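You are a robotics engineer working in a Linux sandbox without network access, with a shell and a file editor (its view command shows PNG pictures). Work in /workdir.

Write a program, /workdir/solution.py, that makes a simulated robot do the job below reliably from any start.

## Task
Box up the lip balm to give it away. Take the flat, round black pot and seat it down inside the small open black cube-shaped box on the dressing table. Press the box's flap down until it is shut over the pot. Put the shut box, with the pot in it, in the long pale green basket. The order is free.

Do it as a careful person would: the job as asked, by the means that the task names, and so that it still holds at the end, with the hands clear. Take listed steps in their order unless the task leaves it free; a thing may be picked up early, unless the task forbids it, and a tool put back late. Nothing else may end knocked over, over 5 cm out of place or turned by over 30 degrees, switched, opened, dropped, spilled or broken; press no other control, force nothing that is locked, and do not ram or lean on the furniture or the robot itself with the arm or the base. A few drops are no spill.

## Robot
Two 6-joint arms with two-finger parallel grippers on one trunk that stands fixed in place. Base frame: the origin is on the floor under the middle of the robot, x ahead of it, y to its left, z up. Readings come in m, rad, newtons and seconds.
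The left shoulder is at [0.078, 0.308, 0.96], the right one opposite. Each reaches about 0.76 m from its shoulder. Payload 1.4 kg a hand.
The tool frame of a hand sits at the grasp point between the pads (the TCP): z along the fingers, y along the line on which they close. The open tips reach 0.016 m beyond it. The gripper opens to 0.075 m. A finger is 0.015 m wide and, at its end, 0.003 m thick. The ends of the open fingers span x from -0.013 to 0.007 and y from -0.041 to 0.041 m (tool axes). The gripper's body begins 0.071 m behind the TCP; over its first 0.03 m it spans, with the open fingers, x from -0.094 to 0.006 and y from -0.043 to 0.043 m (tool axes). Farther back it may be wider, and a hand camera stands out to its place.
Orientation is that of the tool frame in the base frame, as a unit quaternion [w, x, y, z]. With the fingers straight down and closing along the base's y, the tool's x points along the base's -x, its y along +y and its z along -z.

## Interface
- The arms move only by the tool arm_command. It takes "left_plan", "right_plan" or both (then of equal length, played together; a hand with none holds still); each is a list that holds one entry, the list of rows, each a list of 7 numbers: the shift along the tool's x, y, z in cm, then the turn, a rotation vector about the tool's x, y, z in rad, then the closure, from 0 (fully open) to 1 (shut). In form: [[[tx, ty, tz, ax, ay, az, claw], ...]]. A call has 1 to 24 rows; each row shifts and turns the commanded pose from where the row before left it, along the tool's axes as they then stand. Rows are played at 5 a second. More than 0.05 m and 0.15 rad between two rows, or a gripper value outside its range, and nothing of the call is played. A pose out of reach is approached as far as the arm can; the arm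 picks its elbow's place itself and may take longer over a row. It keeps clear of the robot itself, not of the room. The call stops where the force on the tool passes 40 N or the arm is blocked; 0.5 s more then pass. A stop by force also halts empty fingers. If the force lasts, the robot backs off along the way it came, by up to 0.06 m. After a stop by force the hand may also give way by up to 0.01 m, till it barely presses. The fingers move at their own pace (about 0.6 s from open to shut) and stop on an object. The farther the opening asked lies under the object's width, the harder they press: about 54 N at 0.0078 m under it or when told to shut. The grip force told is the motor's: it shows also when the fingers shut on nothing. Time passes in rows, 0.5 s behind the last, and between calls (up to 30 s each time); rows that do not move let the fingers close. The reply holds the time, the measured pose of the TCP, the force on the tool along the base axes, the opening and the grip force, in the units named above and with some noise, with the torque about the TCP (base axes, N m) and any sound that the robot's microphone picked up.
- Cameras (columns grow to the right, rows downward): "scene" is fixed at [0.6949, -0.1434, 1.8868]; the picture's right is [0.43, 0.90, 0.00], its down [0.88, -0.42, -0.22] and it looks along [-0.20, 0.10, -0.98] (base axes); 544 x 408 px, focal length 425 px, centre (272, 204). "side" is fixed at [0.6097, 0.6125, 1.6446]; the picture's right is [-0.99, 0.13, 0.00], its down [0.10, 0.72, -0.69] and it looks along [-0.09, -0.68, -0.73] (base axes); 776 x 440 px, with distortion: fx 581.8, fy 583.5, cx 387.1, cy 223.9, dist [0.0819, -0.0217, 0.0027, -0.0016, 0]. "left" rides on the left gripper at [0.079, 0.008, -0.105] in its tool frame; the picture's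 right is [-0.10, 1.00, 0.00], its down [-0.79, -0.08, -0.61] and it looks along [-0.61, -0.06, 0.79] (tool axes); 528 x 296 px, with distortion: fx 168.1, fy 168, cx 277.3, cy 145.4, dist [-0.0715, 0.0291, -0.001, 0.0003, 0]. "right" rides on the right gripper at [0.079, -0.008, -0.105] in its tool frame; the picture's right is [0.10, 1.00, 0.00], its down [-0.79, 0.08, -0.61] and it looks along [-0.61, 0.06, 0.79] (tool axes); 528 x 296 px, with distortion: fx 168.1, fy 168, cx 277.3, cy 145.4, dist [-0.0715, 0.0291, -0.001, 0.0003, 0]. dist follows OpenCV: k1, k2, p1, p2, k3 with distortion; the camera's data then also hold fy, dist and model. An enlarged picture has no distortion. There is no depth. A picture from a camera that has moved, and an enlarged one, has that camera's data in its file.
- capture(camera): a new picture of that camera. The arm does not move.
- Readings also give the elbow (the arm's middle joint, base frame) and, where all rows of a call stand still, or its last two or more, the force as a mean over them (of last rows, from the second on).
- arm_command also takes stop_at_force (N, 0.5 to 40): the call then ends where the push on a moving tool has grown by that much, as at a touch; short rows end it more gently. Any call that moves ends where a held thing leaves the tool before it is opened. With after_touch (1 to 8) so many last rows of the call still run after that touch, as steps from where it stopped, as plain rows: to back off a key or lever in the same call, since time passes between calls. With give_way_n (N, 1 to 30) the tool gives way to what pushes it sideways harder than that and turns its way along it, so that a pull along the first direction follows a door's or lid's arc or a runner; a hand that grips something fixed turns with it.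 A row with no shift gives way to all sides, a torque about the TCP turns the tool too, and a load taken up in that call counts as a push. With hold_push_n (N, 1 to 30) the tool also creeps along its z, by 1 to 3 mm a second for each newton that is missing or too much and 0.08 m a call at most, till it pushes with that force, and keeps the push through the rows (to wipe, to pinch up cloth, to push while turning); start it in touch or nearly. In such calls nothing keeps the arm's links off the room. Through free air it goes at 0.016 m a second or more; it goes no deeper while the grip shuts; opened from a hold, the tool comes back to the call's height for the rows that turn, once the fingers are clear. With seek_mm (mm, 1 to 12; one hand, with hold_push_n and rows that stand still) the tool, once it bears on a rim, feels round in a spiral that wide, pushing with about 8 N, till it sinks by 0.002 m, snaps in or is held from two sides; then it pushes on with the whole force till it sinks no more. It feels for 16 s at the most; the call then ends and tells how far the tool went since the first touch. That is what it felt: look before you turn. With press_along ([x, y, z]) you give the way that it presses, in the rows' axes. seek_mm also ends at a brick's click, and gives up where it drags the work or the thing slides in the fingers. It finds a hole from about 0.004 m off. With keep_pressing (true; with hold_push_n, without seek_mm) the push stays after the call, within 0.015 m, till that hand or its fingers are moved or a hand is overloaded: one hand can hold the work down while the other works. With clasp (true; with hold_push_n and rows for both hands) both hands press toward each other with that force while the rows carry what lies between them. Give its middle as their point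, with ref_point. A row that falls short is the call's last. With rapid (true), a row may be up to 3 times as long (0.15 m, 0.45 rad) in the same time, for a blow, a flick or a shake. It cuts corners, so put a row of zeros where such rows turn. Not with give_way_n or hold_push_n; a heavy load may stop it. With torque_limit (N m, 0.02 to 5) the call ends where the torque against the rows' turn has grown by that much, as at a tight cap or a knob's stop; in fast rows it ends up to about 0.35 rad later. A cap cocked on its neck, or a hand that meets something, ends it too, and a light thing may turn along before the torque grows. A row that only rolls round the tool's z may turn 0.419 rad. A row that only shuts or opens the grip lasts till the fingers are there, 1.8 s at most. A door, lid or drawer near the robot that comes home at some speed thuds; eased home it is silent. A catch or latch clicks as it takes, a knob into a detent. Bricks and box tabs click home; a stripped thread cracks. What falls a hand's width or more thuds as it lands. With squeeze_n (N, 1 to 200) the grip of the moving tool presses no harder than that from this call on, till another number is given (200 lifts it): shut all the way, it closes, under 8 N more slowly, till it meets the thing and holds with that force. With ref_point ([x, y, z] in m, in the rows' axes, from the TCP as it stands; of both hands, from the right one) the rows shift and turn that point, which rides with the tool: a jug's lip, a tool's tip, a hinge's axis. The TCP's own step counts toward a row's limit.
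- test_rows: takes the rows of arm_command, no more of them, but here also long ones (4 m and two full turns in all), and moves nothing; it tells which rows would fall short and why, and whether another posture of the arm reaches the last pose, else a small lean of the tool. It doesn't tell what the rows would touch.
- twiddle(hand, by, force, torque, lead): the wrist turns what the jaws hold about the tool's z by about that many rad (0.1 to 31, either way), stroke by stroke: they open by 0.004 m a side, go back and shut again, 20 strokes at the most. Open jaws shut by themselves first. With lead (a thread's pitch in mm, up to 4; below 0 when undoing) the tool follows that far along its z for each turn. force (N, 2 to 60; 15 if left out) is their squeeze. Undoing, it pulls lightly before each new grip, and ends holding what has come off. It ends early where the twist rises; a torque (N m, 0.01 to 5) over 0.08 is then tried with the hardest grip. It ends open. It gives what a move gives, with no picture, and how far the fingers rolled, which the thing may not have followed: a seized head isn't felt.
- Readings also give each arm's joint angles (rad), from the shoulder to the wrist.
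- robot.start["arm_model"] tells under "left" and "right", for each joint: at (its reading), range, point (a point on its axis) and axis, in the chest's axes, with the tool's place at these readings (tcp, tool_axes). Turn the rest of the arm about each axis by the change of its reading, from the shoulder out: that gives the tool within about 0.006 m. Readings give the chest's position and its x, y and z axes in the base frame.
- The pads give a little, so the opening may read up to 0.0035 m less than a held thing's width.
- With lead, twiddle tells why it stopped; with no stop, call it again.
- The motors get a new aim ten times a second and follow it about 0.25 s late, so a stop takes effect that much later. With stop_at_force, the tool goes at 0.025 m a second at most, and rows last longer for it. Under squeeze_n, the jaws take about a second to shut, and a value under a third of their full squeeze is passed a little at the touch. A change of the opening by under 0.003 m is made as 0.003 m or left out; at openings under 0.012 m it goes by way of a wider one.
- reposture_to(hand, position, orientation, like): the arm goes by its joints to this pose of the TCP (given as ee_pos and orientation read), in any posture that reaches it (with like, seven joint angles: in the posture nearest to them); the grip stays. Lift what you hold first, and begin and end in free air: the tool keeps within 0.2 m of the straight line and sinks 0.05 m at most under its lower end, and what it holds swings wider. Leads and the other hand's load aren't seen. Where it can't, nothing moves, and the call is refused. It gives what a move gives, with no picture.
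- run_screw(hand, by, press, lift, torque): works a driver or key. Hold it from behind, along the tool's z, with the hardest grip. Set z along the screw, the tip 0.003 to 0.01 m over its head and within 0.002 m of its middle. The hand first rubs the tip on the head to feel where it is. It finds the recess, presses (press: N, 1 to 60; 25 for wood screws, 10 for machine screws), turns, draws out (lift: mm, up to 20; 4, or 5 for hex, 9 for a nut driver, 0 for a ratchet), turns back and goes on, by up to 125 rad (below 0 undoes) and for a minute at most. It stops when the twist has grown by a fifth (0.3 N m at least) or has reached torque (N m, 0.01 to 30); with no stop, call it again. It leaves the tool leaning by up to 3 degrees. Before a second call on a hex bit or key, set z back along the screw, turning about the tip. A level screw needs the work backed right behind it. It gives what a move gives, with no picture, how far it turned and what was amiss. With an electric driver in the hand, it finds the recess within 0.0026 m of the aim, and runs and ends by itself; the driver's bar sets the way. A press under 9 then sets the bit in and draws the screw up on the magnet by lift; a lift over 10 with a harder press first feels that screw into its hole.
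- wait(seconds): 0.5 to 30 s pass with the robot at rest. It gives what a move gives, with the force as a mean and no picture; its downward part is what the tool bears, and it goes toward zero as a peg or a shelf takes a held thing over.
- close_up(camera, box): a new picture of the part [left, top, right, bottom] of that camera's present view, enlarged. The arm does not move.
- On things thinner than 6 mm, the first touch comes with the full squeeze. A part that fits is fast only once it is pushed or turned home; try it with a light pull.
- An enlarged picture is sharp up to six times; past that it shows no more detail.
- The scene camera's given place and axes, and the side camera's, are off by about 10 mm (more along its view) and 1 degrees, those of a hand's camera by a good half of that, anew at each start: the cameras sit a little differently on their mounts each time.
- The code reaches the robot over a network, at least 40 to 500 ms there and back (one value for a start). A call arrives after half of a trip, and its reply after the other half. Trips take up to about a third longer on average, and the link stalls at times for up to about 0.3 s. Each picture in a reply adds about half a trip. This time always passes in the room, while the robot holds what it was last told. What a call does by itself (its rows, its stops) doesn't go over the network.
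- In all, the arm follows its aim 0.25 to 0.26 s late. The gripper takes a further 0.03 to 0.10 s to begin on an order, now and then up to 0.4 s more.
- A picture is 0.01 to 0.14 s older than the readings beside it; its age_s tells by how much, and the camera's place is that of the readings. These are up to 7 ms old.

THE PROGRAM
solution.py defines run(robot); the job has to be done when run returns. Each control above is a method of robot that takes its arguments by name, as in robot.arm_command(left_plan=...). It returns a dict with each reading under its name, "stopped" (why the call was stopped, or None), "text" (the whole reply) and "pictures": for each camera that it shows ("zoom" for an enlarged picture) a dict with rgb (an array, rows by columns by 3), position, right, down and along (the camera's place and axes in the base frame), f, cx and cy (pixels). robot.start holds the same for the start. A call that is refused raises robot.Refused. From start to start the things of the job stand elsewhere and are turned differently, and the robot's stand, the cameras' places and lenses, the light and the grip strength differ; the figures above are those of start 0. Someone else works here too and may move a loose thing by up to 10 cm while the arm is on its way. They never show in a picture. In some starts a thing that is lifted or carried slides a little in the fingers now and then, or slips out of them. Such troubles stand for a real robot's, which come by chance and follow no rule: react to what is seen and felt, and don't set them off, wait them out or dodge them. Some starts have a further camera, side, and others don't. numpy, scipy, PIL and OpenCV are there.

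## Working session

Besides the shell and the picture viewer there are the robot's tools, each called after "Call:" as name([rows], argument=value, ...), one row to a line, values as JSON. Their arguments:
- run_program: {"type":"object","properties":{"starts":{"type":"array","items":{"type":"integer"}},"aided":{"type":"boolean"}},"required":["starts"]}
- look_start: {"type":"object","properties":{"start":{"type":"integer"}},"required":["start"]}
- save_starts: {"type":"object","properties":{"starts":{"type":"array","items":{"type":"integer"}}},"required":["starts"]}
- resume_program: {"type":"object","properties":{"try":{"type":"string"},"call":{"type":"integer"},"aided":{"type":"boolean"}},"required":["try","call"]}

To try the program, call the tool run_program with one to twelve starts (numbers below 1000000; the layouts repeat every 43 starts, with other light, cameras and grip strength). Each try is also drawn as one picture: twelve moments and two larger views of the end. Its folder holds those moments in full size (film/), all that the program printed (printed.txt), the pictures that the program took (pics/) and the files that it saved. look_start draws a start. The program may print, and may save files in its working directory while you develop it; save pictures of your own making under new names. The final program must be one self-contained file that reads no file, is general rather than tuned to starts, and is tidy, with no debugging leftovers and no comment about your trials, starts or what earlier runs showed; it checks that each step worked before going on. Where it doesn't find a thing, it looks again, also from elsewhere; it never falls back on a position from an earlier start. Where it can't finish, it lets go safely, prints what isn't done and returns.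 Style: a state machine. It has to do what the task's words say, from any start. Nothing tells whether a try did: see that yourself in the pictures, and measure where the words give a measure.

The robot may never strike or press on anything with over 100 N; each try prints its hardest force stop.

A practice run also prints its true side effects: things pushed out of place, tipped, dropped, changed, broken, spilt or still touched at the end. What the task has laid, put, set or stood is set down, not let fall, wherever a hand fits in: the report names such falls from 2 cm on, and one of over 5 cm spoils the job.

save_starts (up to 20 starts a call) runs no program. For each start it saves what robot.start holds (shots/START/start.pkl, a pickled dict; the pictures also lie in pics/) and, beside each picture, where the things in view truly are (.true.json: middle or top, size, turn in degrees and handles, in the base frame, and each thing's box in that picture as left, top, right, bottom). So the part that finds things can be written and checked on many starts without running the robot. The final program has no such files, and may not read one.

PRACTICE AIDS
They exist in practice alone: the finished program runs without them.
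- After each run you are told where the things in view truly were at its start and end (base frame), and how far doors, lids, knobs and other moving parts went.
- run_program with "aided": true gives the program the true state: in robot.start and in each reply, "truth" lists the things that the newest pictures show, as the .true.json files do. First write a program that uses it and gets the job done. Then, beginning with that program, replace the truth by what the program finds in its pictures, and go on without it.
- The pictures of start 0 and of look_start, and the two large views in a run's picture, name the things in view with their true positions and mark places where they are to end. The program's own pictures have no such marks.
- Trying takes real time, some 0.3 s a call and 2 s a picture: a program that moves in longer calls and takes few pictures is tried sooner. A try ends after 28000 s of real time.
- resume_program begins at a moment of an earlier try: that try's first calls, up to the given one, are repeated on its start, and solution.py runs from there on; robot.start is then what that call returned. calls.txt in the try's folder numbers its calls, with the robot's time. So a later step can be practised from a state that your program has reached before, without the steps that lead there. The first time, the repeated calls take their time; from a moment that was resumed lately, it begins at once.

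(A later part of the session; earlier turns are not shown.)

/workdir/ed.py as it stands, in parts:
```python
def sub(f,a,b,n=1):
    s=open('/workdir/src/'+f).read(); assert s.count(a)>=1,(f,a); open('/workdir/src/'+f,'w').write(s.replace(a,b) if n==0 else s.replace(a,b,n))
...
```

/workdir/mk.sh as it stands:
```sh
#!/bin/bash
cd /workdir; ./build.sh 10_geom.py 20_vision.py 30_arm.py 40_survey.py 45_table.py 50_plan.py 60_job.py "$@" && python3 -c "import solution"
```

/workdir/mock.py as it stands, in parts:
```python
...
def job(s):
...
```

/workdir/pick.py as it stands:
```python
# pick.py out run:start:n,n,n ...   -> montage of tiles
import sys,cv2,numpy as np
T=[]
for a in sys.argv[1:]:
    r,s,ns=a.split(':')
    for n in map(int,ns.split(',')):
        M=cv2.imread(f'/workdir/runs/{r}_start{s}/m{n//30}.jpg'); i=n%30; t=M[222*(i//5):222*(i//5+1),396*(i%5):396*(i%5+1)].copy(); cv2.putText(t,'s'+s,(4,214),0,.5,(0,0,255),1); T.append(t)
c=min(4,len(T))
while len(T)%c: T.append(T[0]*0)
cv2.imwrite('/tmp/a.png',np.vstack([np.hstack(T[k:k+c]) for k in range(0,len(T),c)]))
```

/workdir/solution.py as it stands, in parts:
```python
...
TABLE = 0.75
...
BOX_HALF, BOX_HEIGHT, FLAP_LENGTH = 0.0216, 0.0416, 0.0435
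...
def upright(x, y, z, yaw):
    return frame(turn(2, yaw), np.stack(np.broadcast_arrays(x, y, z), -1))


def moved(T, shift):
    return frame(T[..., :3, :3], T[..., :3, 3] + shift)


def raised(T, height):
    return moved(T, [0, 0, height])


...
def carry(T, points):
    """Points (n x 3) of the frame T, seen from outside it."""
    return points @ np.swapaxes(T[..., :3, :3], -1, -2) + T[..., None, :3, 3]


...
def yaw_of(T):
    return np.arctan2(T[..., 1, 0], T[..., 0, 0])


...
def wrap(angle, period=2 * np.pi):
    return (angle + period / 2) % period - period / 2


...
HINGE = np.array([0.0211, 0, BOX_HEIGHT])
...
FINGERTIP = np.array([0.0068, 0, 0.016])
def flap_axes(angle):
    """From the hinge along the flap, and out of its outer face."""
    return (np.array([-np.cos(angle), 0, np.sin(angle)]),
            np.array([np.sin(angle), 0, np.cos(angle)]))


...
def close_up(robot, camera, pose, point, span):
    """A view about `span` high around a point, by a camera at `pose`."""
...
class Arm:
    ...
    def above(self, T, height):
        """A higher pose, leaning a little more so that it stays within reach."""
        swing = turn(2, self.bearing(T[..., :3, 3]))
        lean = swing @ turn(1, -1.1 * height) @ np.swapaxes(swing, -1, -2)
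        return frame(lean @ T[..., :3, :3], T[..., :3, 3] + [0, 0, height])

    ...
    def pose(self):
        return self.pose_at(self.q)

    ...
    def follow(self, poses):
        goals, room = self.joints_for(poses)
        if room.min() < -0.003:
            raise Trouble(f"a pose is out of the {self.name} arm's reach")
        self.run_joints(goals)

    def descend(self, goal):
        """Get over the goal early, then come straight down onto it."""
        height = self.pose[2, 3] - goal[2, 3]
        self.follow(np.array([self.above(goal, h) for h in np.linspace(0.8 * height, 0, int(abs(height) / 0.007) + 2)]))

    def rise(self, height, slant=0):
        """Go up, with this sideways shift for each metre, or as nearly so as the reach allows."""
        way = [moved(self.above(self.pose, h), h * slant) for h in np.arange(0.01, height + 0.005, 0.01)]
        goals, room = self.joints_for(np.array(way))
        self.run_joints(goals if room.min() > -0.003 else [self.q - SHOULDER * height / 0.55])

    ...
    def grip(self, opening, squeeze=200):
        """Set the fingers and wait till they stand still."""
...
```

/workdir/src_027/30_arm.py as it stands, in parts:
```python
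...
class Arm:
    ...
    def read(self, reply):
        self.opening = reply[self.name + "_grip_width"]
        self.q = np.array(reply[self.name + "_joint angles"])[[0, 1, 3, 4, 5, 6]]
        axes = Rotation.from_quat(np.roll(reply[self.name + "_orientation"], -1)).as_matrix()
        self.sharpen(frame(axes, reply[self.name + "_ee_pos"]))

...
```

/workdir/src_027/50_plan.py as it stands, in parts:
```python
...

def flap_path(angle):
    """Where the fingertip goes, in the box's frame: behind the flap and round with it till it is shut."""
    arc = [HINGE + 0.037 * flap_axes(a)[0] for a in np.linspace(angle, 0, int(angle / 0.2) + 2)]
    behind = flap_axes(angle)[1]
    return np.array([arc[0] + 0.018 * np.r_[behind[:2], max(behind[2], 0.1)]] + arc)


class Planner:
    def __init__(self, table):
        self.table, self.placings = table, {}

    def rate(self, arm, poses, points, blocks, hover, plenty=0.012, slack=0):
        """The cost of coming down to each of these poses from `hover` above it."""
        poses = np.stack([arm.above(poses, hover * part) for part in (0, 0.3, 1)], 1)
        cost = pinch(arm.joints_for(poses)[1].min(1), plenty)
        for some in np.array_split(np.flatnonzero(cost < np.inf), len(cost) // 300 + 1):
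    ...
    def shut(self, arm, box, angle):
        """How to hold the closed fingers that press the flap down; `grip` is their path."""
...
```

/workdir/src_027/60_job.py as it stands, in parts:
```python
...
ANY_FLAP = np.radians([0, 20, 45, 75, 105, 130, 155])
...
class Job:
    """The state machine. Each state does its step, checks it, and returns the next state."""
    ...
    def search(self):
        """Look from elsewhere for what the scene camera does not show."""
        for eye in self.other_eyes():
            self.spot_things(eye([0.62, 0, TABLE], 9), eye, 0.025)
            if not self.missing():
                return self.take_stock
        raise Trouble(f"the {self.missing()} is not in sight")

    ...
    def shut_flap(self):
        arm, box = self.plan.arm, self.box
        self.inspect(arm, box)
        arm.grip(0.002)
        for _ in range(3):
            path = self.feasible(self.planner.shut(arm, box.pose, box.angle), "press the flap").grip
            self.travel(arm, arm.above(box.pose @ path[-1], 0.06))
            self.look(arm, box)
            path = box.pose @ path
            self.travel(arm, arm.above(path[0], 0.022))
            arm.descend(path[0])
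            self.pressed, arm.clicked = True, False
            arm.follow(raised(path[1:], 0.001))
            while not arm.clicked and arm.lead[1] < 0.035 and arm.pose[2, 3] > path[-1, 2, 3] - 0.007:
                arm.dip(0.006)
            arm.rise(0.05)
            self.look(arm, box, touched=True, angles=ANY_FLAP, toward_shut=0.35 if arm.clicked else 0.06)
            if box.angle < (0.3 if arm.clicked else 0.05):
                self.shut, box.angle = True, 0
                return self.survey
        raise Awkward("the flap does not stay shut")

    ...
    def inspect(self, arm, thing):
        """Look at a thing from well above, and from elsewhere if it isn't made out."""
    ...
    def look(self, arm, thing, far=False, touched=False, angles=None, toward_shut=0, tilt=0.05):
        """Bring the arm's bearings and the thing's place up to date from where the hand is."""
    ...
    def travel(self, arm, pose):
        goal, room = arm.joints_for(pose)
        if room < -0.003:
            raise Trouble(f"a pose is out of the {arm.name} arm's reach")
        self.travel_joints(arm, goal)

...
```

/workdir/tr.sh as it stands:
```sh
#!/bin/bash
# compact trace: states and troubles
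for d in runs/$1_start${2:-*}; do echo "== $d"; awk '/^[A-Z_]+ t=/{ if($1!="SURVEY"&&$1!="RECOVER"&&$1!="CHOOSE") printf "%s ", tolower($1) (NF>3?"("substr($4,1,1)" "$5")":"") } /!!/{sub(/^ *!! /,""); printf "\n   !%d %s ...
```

View /tmp/a.png

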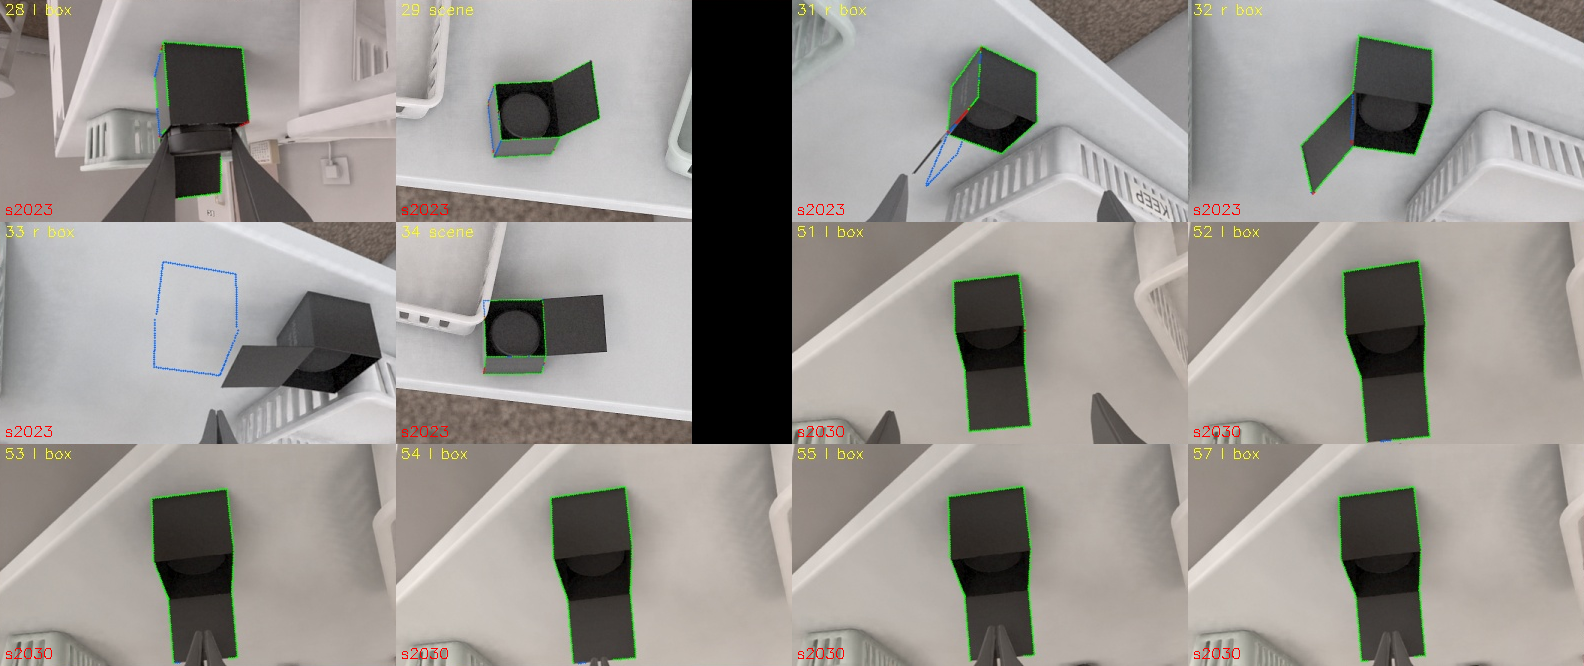

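```bash
cd /workdir; cat > t_sw.py <<'E'
import re,glob,sys,numpy as np
for d in sorted(sum((glob.glob('runs/%s_*'%p) for p in sys.argv[1:]),[])):
    try: L=open(d+'/out.txt').read().split('\n')
    except Exception: continue
    last=None; pend=None
    for l in L:
        m=re.search(r'box=\(\[([^\]]*)\], ([-\d.]+), \S+\) flap=([-\d.]+)',l)
        if l.startswith('SHUT_FLAP'): pend=(last,l.split()[3][0]); nd=0
        if pend and l.strip().startswith('dip'): nd+=1
        if m:
            cur=(np.array(eval(m[1])),float(m[2]),float(m[3]))
            if pend:
                (p,y,f),arm=pend; h=np.radians(y+90); base=np.array([.06,.3 if arm=='l' else -.3]); b=np.arctan2(*(p[:2]-base)[::-1])
                dd=(cur[0]-p)[:2]*1000; print(d[5:],arm,'rel %4.0f flap %3.0f>%3.0f push %3.0f side %3.0f yaw %3.0f dips %d'%(np.degrees((h-b+np.pi)%(2*np.pi)-np.pi),f,cur[2],-dd@[np.cos(h),np.sin(h)],dd@[-np.sin(h),np.cos(h)],(cur[1]-y+180)%360-180,nd)); pend=None
            last=cur
E
python3 t_sw.py '02[2-8]' | sort -k4 -n | awk '{printf "%s %s %s %s%s p%s s%s y%s d%s;  ", substr($1,1,3) substr($1,10), $2,$4,$6,($7=="push"?"":$7),$(NF-6),$(NF-4),$(NF-2),$NF; if(NR%3==0) print ""}'
```

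```text
024281 r -130 105>-0 p0 s0 y0 d0;  0282044 r -127 104>-0 p0 s0 y0 d0;  024193 r -115 105>-0 p0 s0 y0 d0;  
0282023 r -115 119>170 p83 s1 y-2 d3;  02238 r -113 105>-0 p-3 s-1 y0 d0;  023193 r -113 105>-0 p1 s3 y-1 d0;  
0282037 r -113 105>-0 p0 s0 y0 d0;  023182 r -109 114>-0 p0 s0 y0 d0;  024303 r -108 105>-0 p1 s0 y0 d0;  
0272 r -108 105>-0 p1 s0 y0 d0;  02715 r -105 105>-0 p0 s0 y1 d0;  02383 r -101 105>-0 p0 s0 y0 d0;  
02340 r -99 105>-0 p0 s0 y0 d0;  02283 r -97 105>-0 p0 s0 y0 d0;  02733 r -97 105>-0 p-1 s-0 y0 d0;  
02240 r -96 105>-0 p0 s0 y0 d0;  024292 r -95 105>-0 p-0 s1 y0 d0;  0282030 r -91 104>-0 p0 s0 y0 d0;  
023127 r -90 105>-0 p0 s0 y0 d0;  024204 r -88 105>-0 p0 s0 y0 d0;  02636 r -87 107>-0 p0 s0 y0 d0;  
0282002 r -87 105>-0 p1 s0 y0 d0;  02727 l -82 105>-0 p0 s0 y0 d0;  0227 r -78 105>-0 p0 s0 y0 d0;  
024248 r -76 105>-0 p0 s0 y0 d0;  024270 r -74 105>-0 p0 s0 y1 d0;  02250 r -73 105>-0 p-1 s1 y-1 d0;  
02338 r -73 105>-0 p0 s0 y0 d0;  0282058 r -73 105>-0 p1 s1 y0 d0;  02612 r -72 105>-0 p0 s0 y0 d0;  
0282016 r -72 105>-0 p0 s0 y0 d0;  024237 r -70 105>-0 p-1 s4 y0 d4;  02214 r -60 105>-0 p0 s0 y0 d0;  
024160 r -59 105>-0 p0 s1 y0 d0;  02261 r -58 105>-0 p0 s0 y0 d0;  02394 r -58 104>-0 p0 s0 y0 d0;  
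024215 r -57 105>-0 p0 s0 y0 d0;  02740 r -57 105>-0 p0 s0 y0 d0;  0282072 r -57 105>-0 p0 s0 y0 d0;  
0221 r -56 105>-0 p0 s0 y0 d0;  0282065 r -52 105>-0 p0 s0 y0 d0;  0260 r -41 105>-0 p0 s0 y0 d0;  
0282051 l -41 105>-0 p0 s0 y0 d0;  023116 l -40 105>-0 p0 s0 y0 d0;  024259 r -33 105>-0 p0 s0 y0 d0;  
0281009 l -17 105>-0 p0 s0 y0 d0;  02242 l -1 105>-0 p0 s0 y0 d0;  023171 l 1 105>-0 p0 s0 y0 d0;  
023138 l 2 105>-0 p2 s-1 y-1 d8;  023149 l 2 105>-0 p0 s0 y0 d0;  0279 l 2 105>-0 p0 s0 y0 d0;  
0282030 l 2 105>104 p0 s0 y0 d9;  02272 l 3 105>-0 p0 s0 y0 d0;  02620 l 3 105>-0 p0 s0 y0 d0;  
022105 l 4 105>-0 p1 s1 y0 d0;  02629 l 5 105>-0 p0 s0 y0 d0;  0274 l 6 105>-0 p0 s0 y0 d0;  
024226 r 78 105>-0 p-1 s-3 y0 d5;  0282009 r 81 105>-0 p0 s-1 y0 d0;  023160 r 101 105>-0 p0 s0 y0 d0;  
```

```bash
cd /workdir; export OMP_NUM_THREADS=1 OPENBLAS_NUM_THREADS=1; python3 - <<'E'
from ed import *
s=open('src/50_plan.py').read()
a=s.index('def flap_path(angle):'); b=s.index('class Planner:')
s=s[:a]+'''def flap_path(angle):
    """Where the fingertip goes, in the box's frame: behind the flap and round with it till it is shut.
    While the flap leans back, the finger rises faster than its edge, which would else jam against it."""
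    angles = np.linspace(angle, 0, int(angle / 0.2) + 2)
    arc = np.array([HINGE + FLAP_LENGTH * flap_axes(a)[0] for a in angles])
    arc[:, 0] += np.interp(angles, [0, np.pi / 2], [0.0065, 0])
    arc[:, 2] -= np.interp(angles, [0, np.pi / 2, 2.1], [0, 0.012, 0.018])
    return np.vstack([arc[0] + 0.022 * flap_axes(min(angle, np.pi / 2))[1], arc])


'''+s[b:]
open('src/50_plan.py','w').write(s)
sub('60_job.py','arm.above(path[0], 0.022)','arm.above(path[0], 0.032)')
E
cat > src/x_flap.py <<'E'
_shut=Job.shut_flap
def shut_flap(j):
    if DEV.get('flapped'): return _shut(j)
    DEV['flapped']=1; box=j.box; rng=np.random.default_rng(int(j.robot.start['pictures']['scene']['rgb'].sum()))
    def state():
        j.robot.close_up(camera='scene',box=[0,0,544,408]); T=DEV['truth']; return np.array(T['lip balm box']['centre'])*1000,T['lip balm box']['yaw'],T['lip balm box flap']['now']
    for k,want in enumerate(np.radians([118,135,165])):
        arms=[a for a in j.arms if j.planner.shut(a,box.pose,want).cost<8]
        if not arms: print('TRIAL none',np.degrees(want)); continue
        arm=arms[(k+int(rng.integers(2)))%len(arms)]
        j.inspect(arm,box); arm.grip(.002); path=j.planner.shut(arm,box.pose,want).grip; G=path[0]; tip0=carry(G,FINGERTIP[None])[0]
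        j.travel(arm,arm.above(box.pose@path[-1],.06)); j.look(arm,box,touched=True,angles=ANY_FLAP)
        tips=[HINGE+.033*flap_axes(a)[0] for a in np.linspace(box.angle-.6,want-.12,9)]; tips=[np.r_[t[:2],min(t[2],.072)] for t in tips]
        P=np.array([box.pose@moved(G,t-tip0) for t in tips])
        j.travel(arm,arm.above(P[0],.03)); arm.descend(P[0]); arm.follow(P[1:]); arm.rise(.05)
        j.travel(arm,arm.above(box.pose@path[-1],.06)); j.look(arm,box,touched=True,angles=ANY_FLAP)
        s0=state(); plan=j.planner.shut(arm,box.pose,box.angle)
        if plan.cost==np.inf: print('TRIAL infeasible',s0[2]); continue
        path=box.pose@plan.grip; T=carry(plan.grip,FINGERTIP[None])[:,0]; n=int((T[:,0]>HINGE[0]).sum())
        j.travel(arm,arm.above(path[0],.032)); arm.descend(path[0]); s1=state(); arm.follow(raised(path[1:n+(k<2)],.001)); s2=state(); arm.rise(.05)
        print('TRIAL',arm.name[0],dd(path[0],arm),'rel %.0f'%np.degrees(wrap(yaw_of(box.pose)-yaw_of(path[0])-np.pi)),'cost %.1f'%plan.cost,'seen %.0f'%np.degrees(box.angle),'flap %.0f %.0f %.0f'%(s0[2],s1[2],s2[2]),'moved',(s2[0]-s0[0])[:2],'yaw %.0f'%(s2[1]-s0[1]))
        j.travel(arm,arm.above(path[-1],.06)); j.look(arm,box,touched=True,angles=ANY_FLAP); j.pressed=True
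        if k==2: return None
Job.shut_flap=shut_flap
E
./mk.sh x_log.py x_flap.py; cat > t_fl5.py <<'E'
import mock,numpy as np
from solution import *
np.set_printoptions(precision=1,suppress=True,linewidth=200)
j=mock.job(2); pl=j.planner
for p in ([.52,0],[.6,-.05]):
  for ang in (105,120,140,170):
    print(p,ang,np.array([min(pl.shut(a,upright(*p,TABLE,y),np.radians(ang)).cost for a in j.arms) for y in np.radians(np.arange(0,360,30))]))
E
python3 t_fl5.py
```

```text
[0.52, 0] 105 [0.6 0.1 0.  0.1 0.  0.1 0.3 0.1 0.  0.1 0.  0.1]
[0.52, 0] 120 [0.7 0.1 0.  0.9 0.1 0.1 0.3 0.1 0.  0.1 0.  0.1]
[0.52, 0] 140 [0.9 0.2 3.1 inf 1.1 0.1 0.2 0.1 0.2 0.6 0.  0.2]
[0.52, 0] 170 [1.2 0.2 inf inf 1.1 0.  0.1 0.  0.5 inf 0.1 0.1]
[0.6, -0.05] 105 [1.6 1.5 0.3 0.3 0.1 0.1 0.3 0.2 0.2 0.1 0.1 0.7]
[0.6, -0.05] 120 [4.6 2.3 0.3 0.4 0.1 0.1 0.4 0.3 1.1 0.9 0.1 1.1]
[0.6, -0.05] 140 [7.  4.7 0.3 0.3 0.1 0.1 0.2 2.9 inf inf 1.3 0.8]
[0.6, -0.05] 170 [inf inf 0.4 0.4 0.1 0.1 0.1 inf 0.9 1.8 inf 2.3]
```

Call:
run_program(starts=[2023,2030,2009,2051,2002,138], aided=true)

```text
start 2023: the program ran to its end; ended at 532 s after 236 calls; force stops 0; side effects: none; picture: runs/029_start2023/film.png
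truly, at the start (base frame, m): lip balm pot middle [0.58, 0.2, 0.764], turned -90.0 degrees; lip balm box middle [0.671, -0.015, 0.77], turned 89.0 degrees; lip balm box flap middle [0.645, -0.014, 0.813], turned to 105.0 degrees (shut 0.0, open 170.0); give away basket top [0.59, -0.161, 0.752], turned 164.0 degrees; give away basket middle [0.59, -0.161, 0.778], turned 164.0 degrees; slim liquid lipstick wand cap middle [0.21, 0.794, 0.652], turned -9.0 degrees
truly, at the end (base frame, m): lip balm pot middle [0.521, -0.141, 0.766], turned -82.0 degrees; lip balm box middle [0.521, -0.139, 0.773], turned -105.0 degrees; lip balm box flap middle [0.521, -0.139, 0.794], turned to -0.0 degrees (shut 0.0, open 170.0); give away basket top [0.59, -0.161, 0.752], turned 164.0 degrees; slim liquid lipstick wand cap middle [0.21, 0.794, 0.652], turned -9.0 degrees; slim liquid lipstick wand cap middle [0.192, 0.796, 0.651], turned 17.0 degrees; slim liquid lipstick wand cap middle [0.2, 0.807, 0.652], turned -47.0 degrees; slim liquid lipstick wand cap middle [0.16, 0.8, 0.652], turned 0.0 degrees; lip palette box middle [0.241, 0.769, 0.64], turned 123.0 degrees
truly, parts that move: lip balm box flap turns from 0 (shut) to 170 (open) degrees: 105 at the start, -0 to 165.7 on the way, -0 at the end; parcel scale tare button slides from 0 (shut) to 2 (open) mm: -0 at the start, -0 to -0 on the way, -0 at the end; lipstick carton flap turns from 0 (shut) to 170 (open) degrees: -0 at the start, -0 to -0 on the way, -0 at the end; lipstick carton flap turns from 0 (shut) to 170 (open) degrees: -0 at the start, -0 to -0 on the way, -0 at the end; lipstick carton flap turns from 0 (shut) to 170 (open) degrees: -0 at the start, -0 to -0 on the way, -0 at the end; right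 unit top drawer slides from 0 (shut) to 400 (open) mm: 0 at the start, 0 to 0 on the way, 0 at the end
setbacks 1 moves 2 delivered True calls 236

start 2030: the program ran to its end; ended at 300 s after 155 calls; force stops 0; side effects: none; picture: runs/029_start2030/film.png
truly, at the start (base frame, m): lip balm pot middle [0.63, 0.2, 0.764], turned -90.0 degrees; lip balm box middle [0.666, -0.059, 0.77], turned -98.0 degrees; lip balm box flap middle [0.692, -0.063, 0.813], turned to 105.0 degrees (shut 0.0, open 170.0); give away basket top [0.665, -0.327, 0.752], turned 148.0 degrees; give away basket middle [0.665, -0.327, 0.778], turned 148.0 degrees
truly, at the end (base frame, m): lip balm pot middle [0.543, -0.018, 0.763], turned -112.0 degrees; lip balm box middle [0.542, -0.016, 0.77], turned -121.0 degrees; lip balm box flap middle [0.578, -0.038, 0.8], turned to 161.2 degrees (shut 0.0, open 170.0); give away basket top [0.665, -0.327, 0.752], turned 148.0 degrees; balm pot lid middle [0.543, -0.018, 0.773], turned -112.0 degrees; keep basket middle [0.63, 0.2, 0.778], turned -90.0 degrees; give away basket middle [0.665, -0.327, 0.778], turned 148.0 degrees; round liquid lipstick middle [0.796, 0.248, 0.758], turned -139.0 degrees; round liquid lipstick wand cap middle [0.81, 0.232, 0.758], turned -139.0 degrees; lip mask pot lid middle [0.589, -0.36, 0.618], turned -90.0 degrees; swatch tile middle [0.935, 0.143, 0.753], turned 0.0 degrees
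truly, parts that move: lip balm box flap turns from 0 (shut) to 170 (open) degrees: 105 at the start, 83.5 to 161.2 on the way, 161.2 at the end; parcel scale tare button slides from 0 (shut) to 2 (open) mm: -0 at the start, -0 to -0 on the way, -0 at the end; lipstick carton flap turns from 0 (shut) to 170 (open) degrees: -0 at the start, -0 to -0 on the way, -0 at the end; lipstick carton flap turns from 0 (shut) to 170 (open) degrees: -0 at the start, -0 to -0 on the way, -0 at the end; lipstick carton flap turns from 0 (shut) to 170 (open) degrees: -0 at the start, -0 to -0 on the way, -0 at the end; right unit top drawer slides from 0 (shut) to 400 (open) mm: 0 at the start, 0 to 0 on the way, 0 at the end
setbacks 0 moves 1 delivered False calls 155

start 2009: the program ran to its end; ended at 353 s after 150 calls; force stops 0; side effects: none; picture: runs/029_start2009/film.png
truly, at the start (base frame, m): lip balm pot middle [0.63, 0.2, 0.764], turned -90.0 degrees; lip balm box middle [0.6, 0.003, 0.77], turned 38.0 degrees; lip balm box flap middle [0.584, 0.023, 0.813], turned to 105.0 degrees (shut 0.0, open 170.0); give away basket top [0.736, -0.198, 0.752], turned -39.0 degrees
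truly, at the end (base frame, m): lip balm pot middle [0.535, -0.152, 0.763], turned -95.0 degrees; lip balm box middle [0.534, -0.154, 0.77], turned -64.0 degrees; lip balm box flap middle [0.563, -0.141, 0.811], turned to 120.7 degrees (shut 0.0, open 170.0); give away basket top [0.74, -0.201, 0.752], turned -40.0 degrees; balm pot lid middle [0.535, -0.152, 0.773], turned -95.0 degrees; give away basket middle [0.74, -0.201, 0.778], turned -40.0 degrees; lip mask pot lid middle [0.589, -0.36, 0.618], turned -90.0 degrees; keep basket middle [0.63, 0.2, 0.778], turned -90.0 degrees; lip mask pot lid middle [0.589, -0.43, 0.618], turned -90.0 degrees
truly, parts that move: lip balm box flap turns from 0 (shut) to 170 (open) degrees: 105 at the start, 69 to 157.4 on the way, 120.7 at the end; lipstick carton flap turns from 0 (shut) to 170 (open) degrees: -0 at the start, -0 to -0 on the way, -0 at the end; lipstick carton flap turns from 0 (shut) to 170 (open) degrees: -0 at the start, -0 to -0 on the way, -0 at the end; lipstick carton flap turns from 0 (shut) to 170 (open) degrees: -0 at the start, -0 to -0 on the way, -0 at the end; parcel scale tare button slides from 0 (shut) to 2 (open) mm: -0 at the start, -0 to -0 on the way, -0 at the end; right unit top drawer slides from 0 (shut) to 400 (open) mm: 0 at the start, 0 to 0 on the way, 0 at the end
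setbacks 0 moves 1 delivered False calls 150

start 2051: the program ran to its end; ended at 393 s after 171 calls; force stops 0; side effects: none; picture: runs/029_start2051/film.png
truly, at the start (base frame, m): lip balm pot middle [0.58, 0.2, 0.764], turned -90.0 degrees; lip balm box middle [0.578, -0.008, 0.77], turned 95.0 degrees; lip balm box flap middle [0.552, -0.01, 0.813], turned to 105.0 degrees (shut 0.0, open 170.0); give away basket top [0.584, -0.176, 0.752], turned 97.0 degrees; give away basket middle [0.584, -0.176, 0.778], turned 97.0 degrees
truly, at the end (base frame, m): lip balm pot middle [0.492, 0.032, 0.763], turned -150.0 degrees; lip balm box middle [0.492, 0.034, 0.77], turned -165.0 degrees; lip balm box flap middle [0.5, 0.001, 0.81], turned to 125.4 degrees (shut 0.0, open 170.0); give away basket top [0.584, -0.178, 0.752], turned 96.0 degrees; balm pot lid middle [0.492, 0.032, 0.773], turned -150.0 degrees; keep basket middle [0.58, 0.2, 0.778], turned -90.0 degrees; give away basket middle [0.584, -0.178, 0.778], turned 96.0 degrees; round liquid lipstick middle [0.746, 0.248, 0.758], turned -139.0 degrees; round liquid lipstick wand cap middle [0.76, 0.232, 0.758], turned -139.0 degrees; lipstick carton flap middle [0.759, 0.348, 0.832], turned to -0.0 degrees (shut 0.0, open 170.0); lipstick carton middle [0.759, 0.348, 0.792], turned -86.0 degrees; swatch tile middle [0.885, 0.143, 0.753], turned 0.0 degrees; lipstick bullet middle [0.749, 0.37, 0.808], slid to -0.0 (shut 0.0, open 0.016); clear-topped lipstick cap middle [0.75, 0.37, 0.803], turned -86.0 degrees; lipstick twist barrel middle [0.75, 0.37, 0.8], turned to -0.0 degrees (shut 0.0, open 360.0); lipstick carton flap middle [0.786, 0.35, 0.832], turned to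 -0.0 degrees (shut 0.0, open 170.0)
truly, parts that move: lip balm box flap turns from 0 (shut) to 170 (open) degrees: 105 at the start, 74.3 to 165.9 on the way, 125.4 at the end; lipstick carton flap turns from 0 (shut) to 170 (open) degrees: -0 at the start, -0 to -0 on the way, -0 at the end; lipstick bullet slides from 0 (shut) to 16 (open) mm: -0 at the start, -0 to -0 on the way, -0 at the end; lipstick twist barrel turns from 0 (shut) to 360 (open) degrees: -0 at the start, -0 to -0 on the way, -0 at the end; lipstick carton flap turns from 0 (shut) to 170 (open) degrees: -0 at the start, -0 to -0 on the way, -0 at the end; lipstick carton flap turns from 0 (shut) to 170 (open) degrees: -0 at the start, -0 to -0 on the way, -0 at the end; parcel scale tare button slides from 0 (shut) to 2 (open) mm: -0 at the start, -0 to -0 on the way, -0 at the end
setbacks 1 moves 1 delivered False calls 171

start 2002: the program ran to its end; ended at 259 s after 139 calls; force stops 0; side effects: none; picture: runs/029_start2002/film.png
truly, at the start (base frame, m): lip balm pot middle [0.68, 0.15, 0.764], turned -90.0 degrees; lip balm box middle [0.66, -0.064, 0.77], turned -155.0 degrees; lip balm box flap middle [0.671, -0.088, 0.813], turned to 105.0 degrees (shut 0.0, open 170.0); give away basket top [0.758, -0.336, 0.752], turned 41.0 degrees; slim liquid lipstick wand cap middle [0.292, 0.746, 0.651], turned 17.0 degrees; slim liquid lipstick wand cap middle [0.31, 0.744, 0.652], turned -9.0 degrees; slim liquid lipstick wand cap middle [0.26, 0.75, 0.652], turned 0.0 degrees; slim liquid lipstick wand cap middle [0.3, 0.757, 0.652], turned -47.0 degrees; slim liquid lipstick wand cap middle [0.22, 0.753, 0.652], turned -32.0 degrees; slim liquid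 lipstick wand cap middle [0.27, 0.762, 0.652], turned 35.0 degrees; lip palette box middle [0.341, 0.719, 0.64], turned 123.0 degrees; slim liquid lipstick wand cap middle [0.286, 0.768, 0.652], turned -83.0 degrees; short liquid lipstick wand cap middle [0.235, 0.754, 0.64], turned 19.0 degrees
truly, at the end (base frame, m): lip balm pot middle [0.643, -0.03, 0.763], turned -137.0 degrees; lip balm box middle [0.644, -0.028, 0.77], turned -168.0 degrees; lip balm box flap middle [0.65, -0.055, 0.813], turned to 108.1 degrees (shut 0.0, open 170.0); give away basket top [0.758, -0.336, 0.752], turned 41.0 degrees; balm pot lid middle [0.643, -0.03, 0.773], turned -137.0 degrees; keep basket middle [0.68, 0.15, 0.778], turned -90.0 degrees; round liquid lipstick wand cap middle [0.86, 0.182, 0.758], turned -139.0 degrees; round liquid lipstick middle [0.846, 0.198, 0.758], turned -139.0 degrees; give away basket middle [0.758, -0.336, 0.778], turned 41.0 degrees; swatch tile middle [0.985, 0.093, 0.753], turned 0.0 degrees; lipstick carton flap middle [0.859, 0.298, 0.832], turned to -0.0 degrees (shut 0.0, open 170.0); lipstick carton middle [0.859, 0.298, 0.792], turned -86.0 degrees; slim liquid lipstick wand cap middle [0.26, 0.75, 0.652], turned 0.0 degrees; slim liquid lipstick wand cap middle [0.292, 0.746, 0.651], turned 17.0 degrees; slim liquid lipstick wand cap middle [0.31, 0.744, 0.652], turned -9.0 degrees; slim liquid lipstick wand cap middle [0.22, 0.753, 0.652], turned -32.0 degrees
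truly, parts that move: lip balm box flap turns from 0 (shut) to 170 (open) degrees: 105 at the start, 68.5 to 170 on the way, 108.1 at the end; lipstick carton flap turns from 0 (shut) to 170 (open) degrees: -0 at the start, -0 to -0 on the way, -0 at the end; lipstick carton flap turns from 0 (shut) to 170 (open) degrees: -0 at the start, -0 to -0 on the way, -0 at the end; lipstick carton flap turns from 0 (shut) to 170 (open) degrees: -0 at the start, -0 to -0 on the way, -0 at the end; parcel scale tare button slides from 0 (shut) to 2 (open) mm: -0 at the start, -0 to -0 on the way, -0 at the end
setbacks 0 moves 0 delivered False calls 139

start 138: the program ran to its end; ended at 933 s after 471 calls; force stops 0; side effects: none; picture: runs/029_start138/film.png
truly, at the start (base frame, m): lip balm pot middle [0.63, 0.2, 0.764], turned -90.0 degrees; lip balm box middle [0.666, -0.059, 0.77], turned -98.0 degrees; lip balm box flap middle [0.692, -0.063, 0.813], turned to 105.0 degrees (shut 0.0, open 170.0); give away basket top [0.665, -0.327, 0.752], turned 148.0 degrees; give away basket middle [0.665, -0.327, 0.778], turned 148.0 degrees
truly, at the end (base frame, m): lip balm pot middle [0.563, 0.01, 0.765], turned 177.0 degrees; lip balm box middle [0.586, -0.033, 0.77], turned -122.0 degrees; lip balm box flap middle [0.609, -0.047, 0.813], turned to 105.3 degrees (shut 0.0, open 170.0); give away basket top [0.665, -0.327, 0.752], turned 148.0 degrees
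truly, parts that move: lip balm box flap turns from 0 (shut) to 170 (open) degrees: 105 at the start, 105 to 105.3 on the way, 105.3 at the end; parcel scale tare button slides from 0 (shut) to 2 (open) mm: -0 at the start, -0 to -0 on the way, -0 at the end; lipstick carton flap turns from 0 (shut) to 170 (open) degrees: -0 at the start, -0 to -0 on the way, -0 at the end; lipstick carton flap turns from 0 (shut) to 170 (open) degrees: -0 at the start, -0 to -0 on the way, -0 at the end; lipstick carton flap turns from 0 (shut) to 170 (open) degrees: -0 at the start, -0 to -0 on the way, -0 at the end; right unit top drawer slides from 0 (shut) to 400 (open) mm: 0 at the start, 0 to 0 on the way, 0 at the end; lipstick twist barrel turns from 0 (shut) to 360 (open) degrees: -0 at the start, -0 to -0 on the way, -0 at the end; lipstick twist barrel turns from 0 (shut) to 360 (open) degrees: -0 at the start, -0 to -0 on the way, -0 at the end
setbacks 10 moves 1 delivered False calls 471
```

```bash
cd /workdir; grep -h -E "TRIAL|!!" runs/029_start{2023,2030,2009,2051,2002}/out.txt | cut -c1-170; ./tr.sh 029 138 | cut -c1-200 | grep -v '^$'; grep -E "lowered|over_box|slid|take pot" runs/029_start138/out.txt | cut -c1-200 | awk '!s[$0]++' | head -40
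```

```text
TRIAL l p35 sw24 rel -62 cost 0.5 seen 123 flap 123 123 89 moved [-2.  7.] yaw -2
TRIAL l p40 sw45 rel -84 cost 0.7 seen 137 flap 137 137 79 moved [-1.  6.] yaw -3
TRIAL l p30 sw6 rel -48 cost 0.3 seen 165 flap 166 166 133 moved [-7. 27.] yaw -3
TRIAL r p35 sw25 rel -80 cost 0.3 seen 120 flap 120 120 84 moved [-5.  3.] yaw 0
TRIAL r p35 sw26 rel -80 cost 0.3 seen 133 flap 133 133 85 moved [-3.  3.] yaw 0
TRIAL l p40 sw-0 rel 2 cost 1.7 seen 158 flap 161 161 161 moved [-2.  1.] yaw 0
TRIAL l p60 sw-25 rel 77 cost 2.1 seen 120 flap 120 120 69 moved [-1. -1.] yaw 0
TRIAL l p65 sw-25 rel 77 cost 2.1 seen 134 flap 135 135 82 moved [-6. -5.] yaw -1
TRIAL l p65 sw-26 rel 77 cost 3.5 seen 156 flap 157 157 122 moved [-21. -14.] yaw 9
  !! Unseen in take: the left camera does not find the box
TRIAL r p30 sw-13 rel -83 cost 0.2 seen 116 flap 116 116 75 moved [0. 0.] yaw 0
TRIAL r p45 sw-12 rel -84 cost 1.9 seen 136 flap 136 136 86 moved [-2. 12.] yaw -5
TRIAL l p30 sw-35 rel -1 cost 1.0 seen 162 flap 166 166 126 moved [-6. 22.] yaw 1
TRIAL r p45 sw5 rel -87 cost 0.4 seen 113 flap 114 114 68 moved [0. 0.] yaw 0
TRIAL r p45 sw6 rel -87 cost 0.5 seen 130 flap 130 130 106 moved [-6. 19.] yaw -11
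TRIAL r p40 sw8 rel -99 cost 0.2 seen 170 flap 170 170 108 moved [-8. 17.] yaw -2
== runs/029_start138
get_bearings move_box(r 4.8) fetch_pot(l 0.0) 
   !59 Slipped in take: the left arm was stopped: stopped in row 8 (left hand): the held thing left the tool; the commanded pose is now t
fetch_pot(l 1.4) seat_pot 
   !189 Awkward in seat_pot: the pot does not go into the box
search 
   !227 Trouble in search: the pot is not in sight
search get_bearings search 
   !300 Trouble in search: the pot is not in sight
search 
give_up Not done: put the pot in the box; shut the flap; put the box in the green basket
      slid [ 2.6 -0.  -0.4 -0.1 -0.1  1.1] tip [-1.3  0.  19.4] pitch 50 w 42.1 pot=([0.63, 0.2, 0.764], -90.0, 0) box=([0.666, -0.059, 0.798], -97.0, 2) flap=105.0
  take pot 0 cost 0.0 w 37 spare 28 p35 sw0 tip [-1.5  0.3 12. ]
  take pot 180 cost 1.5 w 37 spare 28 p35 sw10 tip [-1.5  0.1 12. ]
      slid [ 3.8 -0.7  6.9  0.   1.9  0. ] tip [-6.4  0.7 -0.1] pitch 36 w 36.3 pot=([0.691, 0.158, 0.863], -167.0, 176) box=([0.566, -0.022, 0.77], -121.0, 0) flap=105.0
  over_box p36 sw-0 hinge rel 2
      slid [ 1.3  0.5 -0.4  0.1 -0.   0. ] tip [-7.7  0.2  0.4] pitch 36 w 36.3 pot=([0.576, -0.022, 0.886], 165.0, 173) box=([0.566, -0.022, 0.77], -121.0, 0) flap=105.0
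      lowered False [ 0.5 -0.2 40.6] box moved [ 0.8  0.1  0.9 -0.1  0.   0.2] pot=([0.569, -0.024, 0.806], 162.0, 177) box=([0.568, -0.023, 0.77], -120.0, 0) flap=105.0
  over_box p36 sw-0 hinge rel 3
      slid [-0.2 -0.   0.1 -0.  -0.7  0. ] tip [-7.6  0.2  0.4] pitch 36 w 36.3 pot=([0.561, -0.019, 0.885], 163.0, 173) box=([0.567, -0.023, 0.77], -120.0, 0) flap=105.0
      slid [ 0.4  0.  -0.1 -0.  -0.5  0. ] tip [-7.9  0.2  0.5] pitch 35 w 36.3 pot=([0.578, -0.027, 0.89], 163.0, 173) box=([0.578, -0.029, 0.77], -119.0, 0) flap=105.1
  over_box p35 sw-0 hinge rel 3
  over_box p35 sw-0 hinge rel 4
      lowered False [-2.   0.9 39.2] box moved [ 2.7 -0.   3.4 -0.3 -5.7 -0. ] pot=([0.576, -0.027, 0.806], 163.0, 180) box=([0.578, -0.029, 0.772], -119.0, 6) flap=105.2
      slid [ 1.   0.1 -3.2  0.1 -0.   0. ] tip [-9.   0.1  3.7] pitch 35 w 35.9 pot=([0.576, -0.027, 0.888], 159.0, 175) box=([0.579, -0.03, 0.77], -119.0, 0) flap=105.2
      lowered False [ 1.4  1.1 38.6] box moved [ 0.8  0.   0.1 -0.1  0.1 -0.3] pot=([0.591, -0.035, 0.804], 159.0, 178) box=([0.591, -0.036, 0.77], -122.0, 0) flap=105.3
```

```bash
cd /workdir; sed -n 59,92p runs/029_start138/out.txt | cut -c1-220; sed -n 189,228p runs/029_start138/out.txt | grep -v "^      miss" | cut -c1-200 | head -30
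```

```text
  !! Slipped in take: the left arm was stopped: stopped in row 8 (left hand): the held thing left the tool; the commanded pose is now the measured one
RECOVER t=138 real=185 
SURVEY t=138 real=185 
    filled 0.047
    #20 scene 0.92 hits 127 fl 1 sd [0.8 0.5 2.5]
    #21 scene 0.48 hits 97 fl 7 sd [0.6 1.9 2.7]
    #22 scene 1.29 hits 128 fl -0 sd [0.3 1.  2.8]
  pot (array([706.6, 137.7, 752. ]), 0, 0) box (array([585.9, -41.3, 750. ]), -31, 104, array([39.1,  8.3, -9.3, 28.7])) packed False shut False | pot=([0.689, 0.16, 0.768], -167.0, 180) box=([0.566, -0.022, 0.77], -121.
CHOOSE t=144 real=203 
FETCH_POT t=144 real=204 left 1.4 w=0.037
    #23 l box 1.00 hits 194 fl 104 sd [0.7 0.2 0.4]
      miss [-0.4 -7.8  1.5 -0.2  0.1 -0.5] yaw -31
    #24 l pot 0.77 0.76 hits 115 fl -0 sd [0.9 0.3 0.6]
      miss [ 6.8  4.  -1.4 -0.  -1.1  0. ] yaw 0
  take pot 180 cost 1.5 w 37 spare 28 p35 sw10 tip [-1.5  0.1 12. ]
      lookout p34 sw10 tip [-15.6   0.9  62.2] low 35
    #25 l pot 0.82 hits 134 fl 180 sd [0.5 0.2 0.3]
      miss [ 4.5 -3.2  0.3 -0.4 -0.9 -0. ] yaw -0
      settle False [ 1.3 -0.3 -1.8] calls 1
      grip moved hand [-1.7  0.6 -3.5]
    #26 held 0.41 hits 46 fl 180 sd [1.  0.6 0.2]
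    #27 held 0.78 hits 87 fl 180 sd [0.7 0.2 0.2]
      slid [ 3.8 -0.7  6.9  0.   1.9  0. ] tip [-6.4  0.7 -0.1] pitch 36 w 36.3 pot=([0.691, 0.158, 0.863], -167.0, 176) box=([0.566, -0.022, 0.77], -121.0, 0) flap=105.0
SEAT_POT t=186 real=254 
  over_box p36 sw-0 hinge rel 2
    #28 held 0.82 hits 91 fl 180 sd [0.6 0.2 0.2]
      slid [ 1.3  0.5 -0.4  0.1 -0.   0. ] tip [-7.7  0.2  0.4] pitch 36 w 36.3 pot=([0.576, -0.022, 0.886], 165.0, 173) box=([0.566, -0.022, 0.77], -121.0, 0) flap=105.0
  over_box p36 sw-0 hinge rel 2
    #29 l box 1.00 hits 162 fl 105 sd [0.3 0.2 0.2]
      miss [-10.6  -3.3   1.   -0.    0.8  -0.1] yaw -31
  over_box p36 sw-0 hinge rel 2
    #30 l box 0.94 hits 144 fl 105 sd [0.3 0.2 0.2]
      miss [-0.9 -3.1  0.1  0.  -0.1 -0.4] yaw -31
      settle False [-0.2  0.3 -1.5] calls 3
  !! Awkward in seat_pot: the pot does not go into the box
RECOVER t=366 real=550 
  set_down [570.   0. 750.] p30 sw16 cost 7.1 tilt -5
  let_go at [573.1  -0.1 753.2] in box [-50.2  25.3   3.2]
SURVEY t=378 real=565 
    filled 0.049
    filled 0.396
    filled 0.048
    #60 scene 0.66 hits 91 fl 4 sd [0.8 0.6 2.8]
    #61 scene 0.47 hits 94 fl 6 sd [0.6 3.1 4.4]
    #62 scene 0.69 hits 94 fl 4 sd [0.7 0.5 2.7]
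  pot None box None packed False shut False | pot=([0.563, 0.01, 0.765], 177.0, 180) box=([0.586, -0.033, 0.77], -122.0, 0) flap=105.3
SEARCH t=385 real=585 
    filled 0.373
    filled 0.011
    #63 scene 0.56 hits 111 fl 104 sd [1.4 0.2 2.5]
    #64 scene 0.91 hits 172 fl 106 sd [0.9 0.9 1.9]
  pot None box (array([571. , -41.1, 750. ]), -32, 104, array([90.8, 35.2, 29.3, -7.6])) packed False shut False | pot=([0.563, 0.01, 0.765], 177.0, 180) box=([0.586, -0.033, 0.77], -122.0, 0) flap=10
    filled 0.013
    filled 0.015
    #65 scene 0.88 hits 85 fl 105 sd [1.1 0.4 1.2]
    #66 scene 0.27 hits 29 fl 90 sd [ 8.4 15.   8. ]
    #67 scene 0.85 hits 78 fl 1 sd [0.7 1.1 1.1]
  pot None box (array([571. , -41.1, 750. ]), -32, 104, array([90.8, 35.2, 29.3, -7.6])) packed False shut False | pot=([0.563, 0.01, 0.765], 177.0, 180) box=([0.586, -0.033, 0.77], -122.0, 0) flap=10
    filled 0.022
    #68 scene 0.41 hits 29 fl 90 sd [1.2 9.8 6. ]
    #69 scene 0.38 hits 42 fl 3 sd [5.5 1.1 3. ]
    #70 scene 0.19 hits 19 fl -0 sd [13.9 16.7  6.3]
    #71 scene 0.86 hits 174 fl 105 sd [0.6 0.3 0.3]
  pot None box (array([571. , -41.1, 750. ]), -32, 104, array([90.8, 35.2, 29.3, -7.6])) packed False shut False | pot=([0.563, 0.01, 0.765], 177.0, 180) box=([0.586, -0.033, 0.77], -122.0, 0) flap=10
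```

```bash
cd /workdir; python3 pick.py 029:138:24,25,26,27,28,30,60,64
```

```text
(no output)
```

View /tmp/a.png

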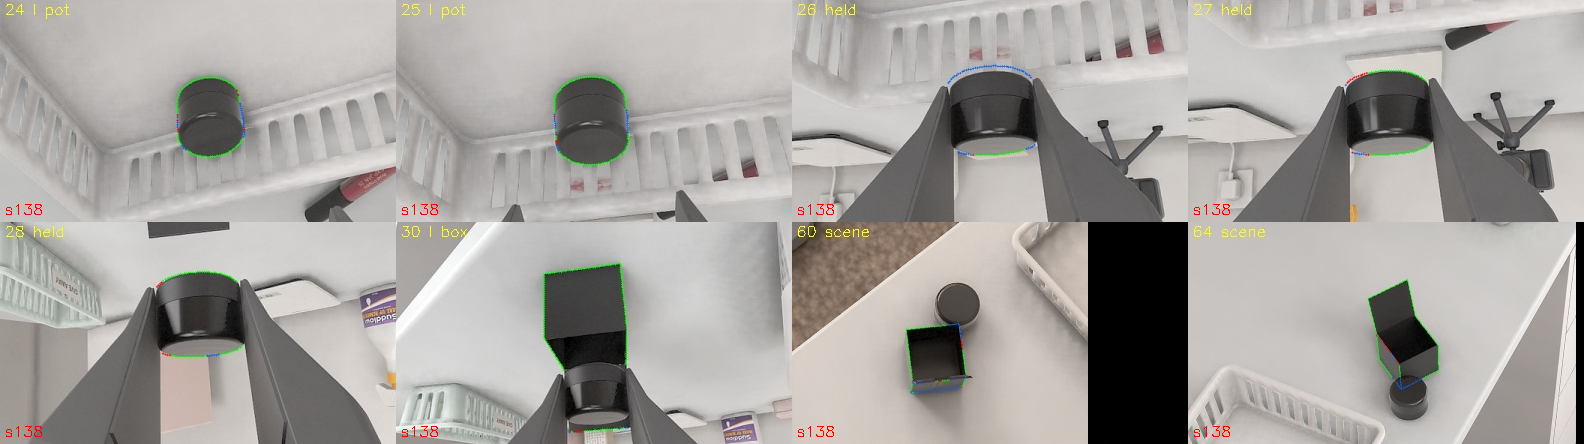

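```bash
cd /workdir; cat > t_tip.py <<'E'
import re,glob,sys,numpy as np
R=[]
for d in sorted(sum((glob.glob('runs/%s_*'%p) for p in sys.argv[1:]),[])):
    try: L=open(d+'/out.txt').read().split('\n')
    except Exception: continue
    on=False; tips=[]
    for l in L:
        if l.startswith('  take '): on='take pot' in l; tips=[]; ang=l.split()[2] if on else 0; looks=0
        if on and ' l pot ' in l and not tips: looks+=1
        m=re.search(r'tip \[([^\]]*)\] pitch (\d+)',l)
        if on and m: tips.append(float(m[1].split()[2])); p=m[2]
        if on and 'lowered' in l: R.append((tips[-1],tips[0],'True' in l,d[5:],p,ang,looks))
R.sort(); print(len(R)); print(' '.join('%.0f%s'%(r[0],'' if r[2] else 'x') for r in R))
print([r for r in R if (r[0]<8.2 or not r[2]) and r[3]!='029_start138'])
E
python3 t_tip.py '02[3-9]'
```

```text
61
0x 0x 4x 6 6 8 8x 8 8x 8 8x 8 8 8 9 9 9x 9 9 9 9 10 10 10 10 10 10 11 11 11 11 11 11 11 11 11 12 12 12 12 12 12 12 12 12 13x 13 13 13 13 13 13 14 14 14 14 14 15 15 16 16
[(5.8, 5.7, True, '028_start2009', '24', '0', 2), (6.4, 6.4, True, '029_start2030', '28', '0', 2), (7.6, 8.0, True, '028_start2030', '30', '0', 2), (7.7, 8.0, False, '028_start2030', '30', '0', 2), (7.9, 7.9, True, '027_start33', '55', '0', 2), (8.1, 8.5, False, '027_start2', '30', '180', 2), (8.1, 8.5, True, '027_start2', '30', '180', 2), (8.4, 8.3, False, '027_start15', '39', '0', 2), (9.0, 8.9, False, '023_start149', '30', 'p30', 1), (12.6, 12.6, False, '023_start193', '50', 'p50', 1)]
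```

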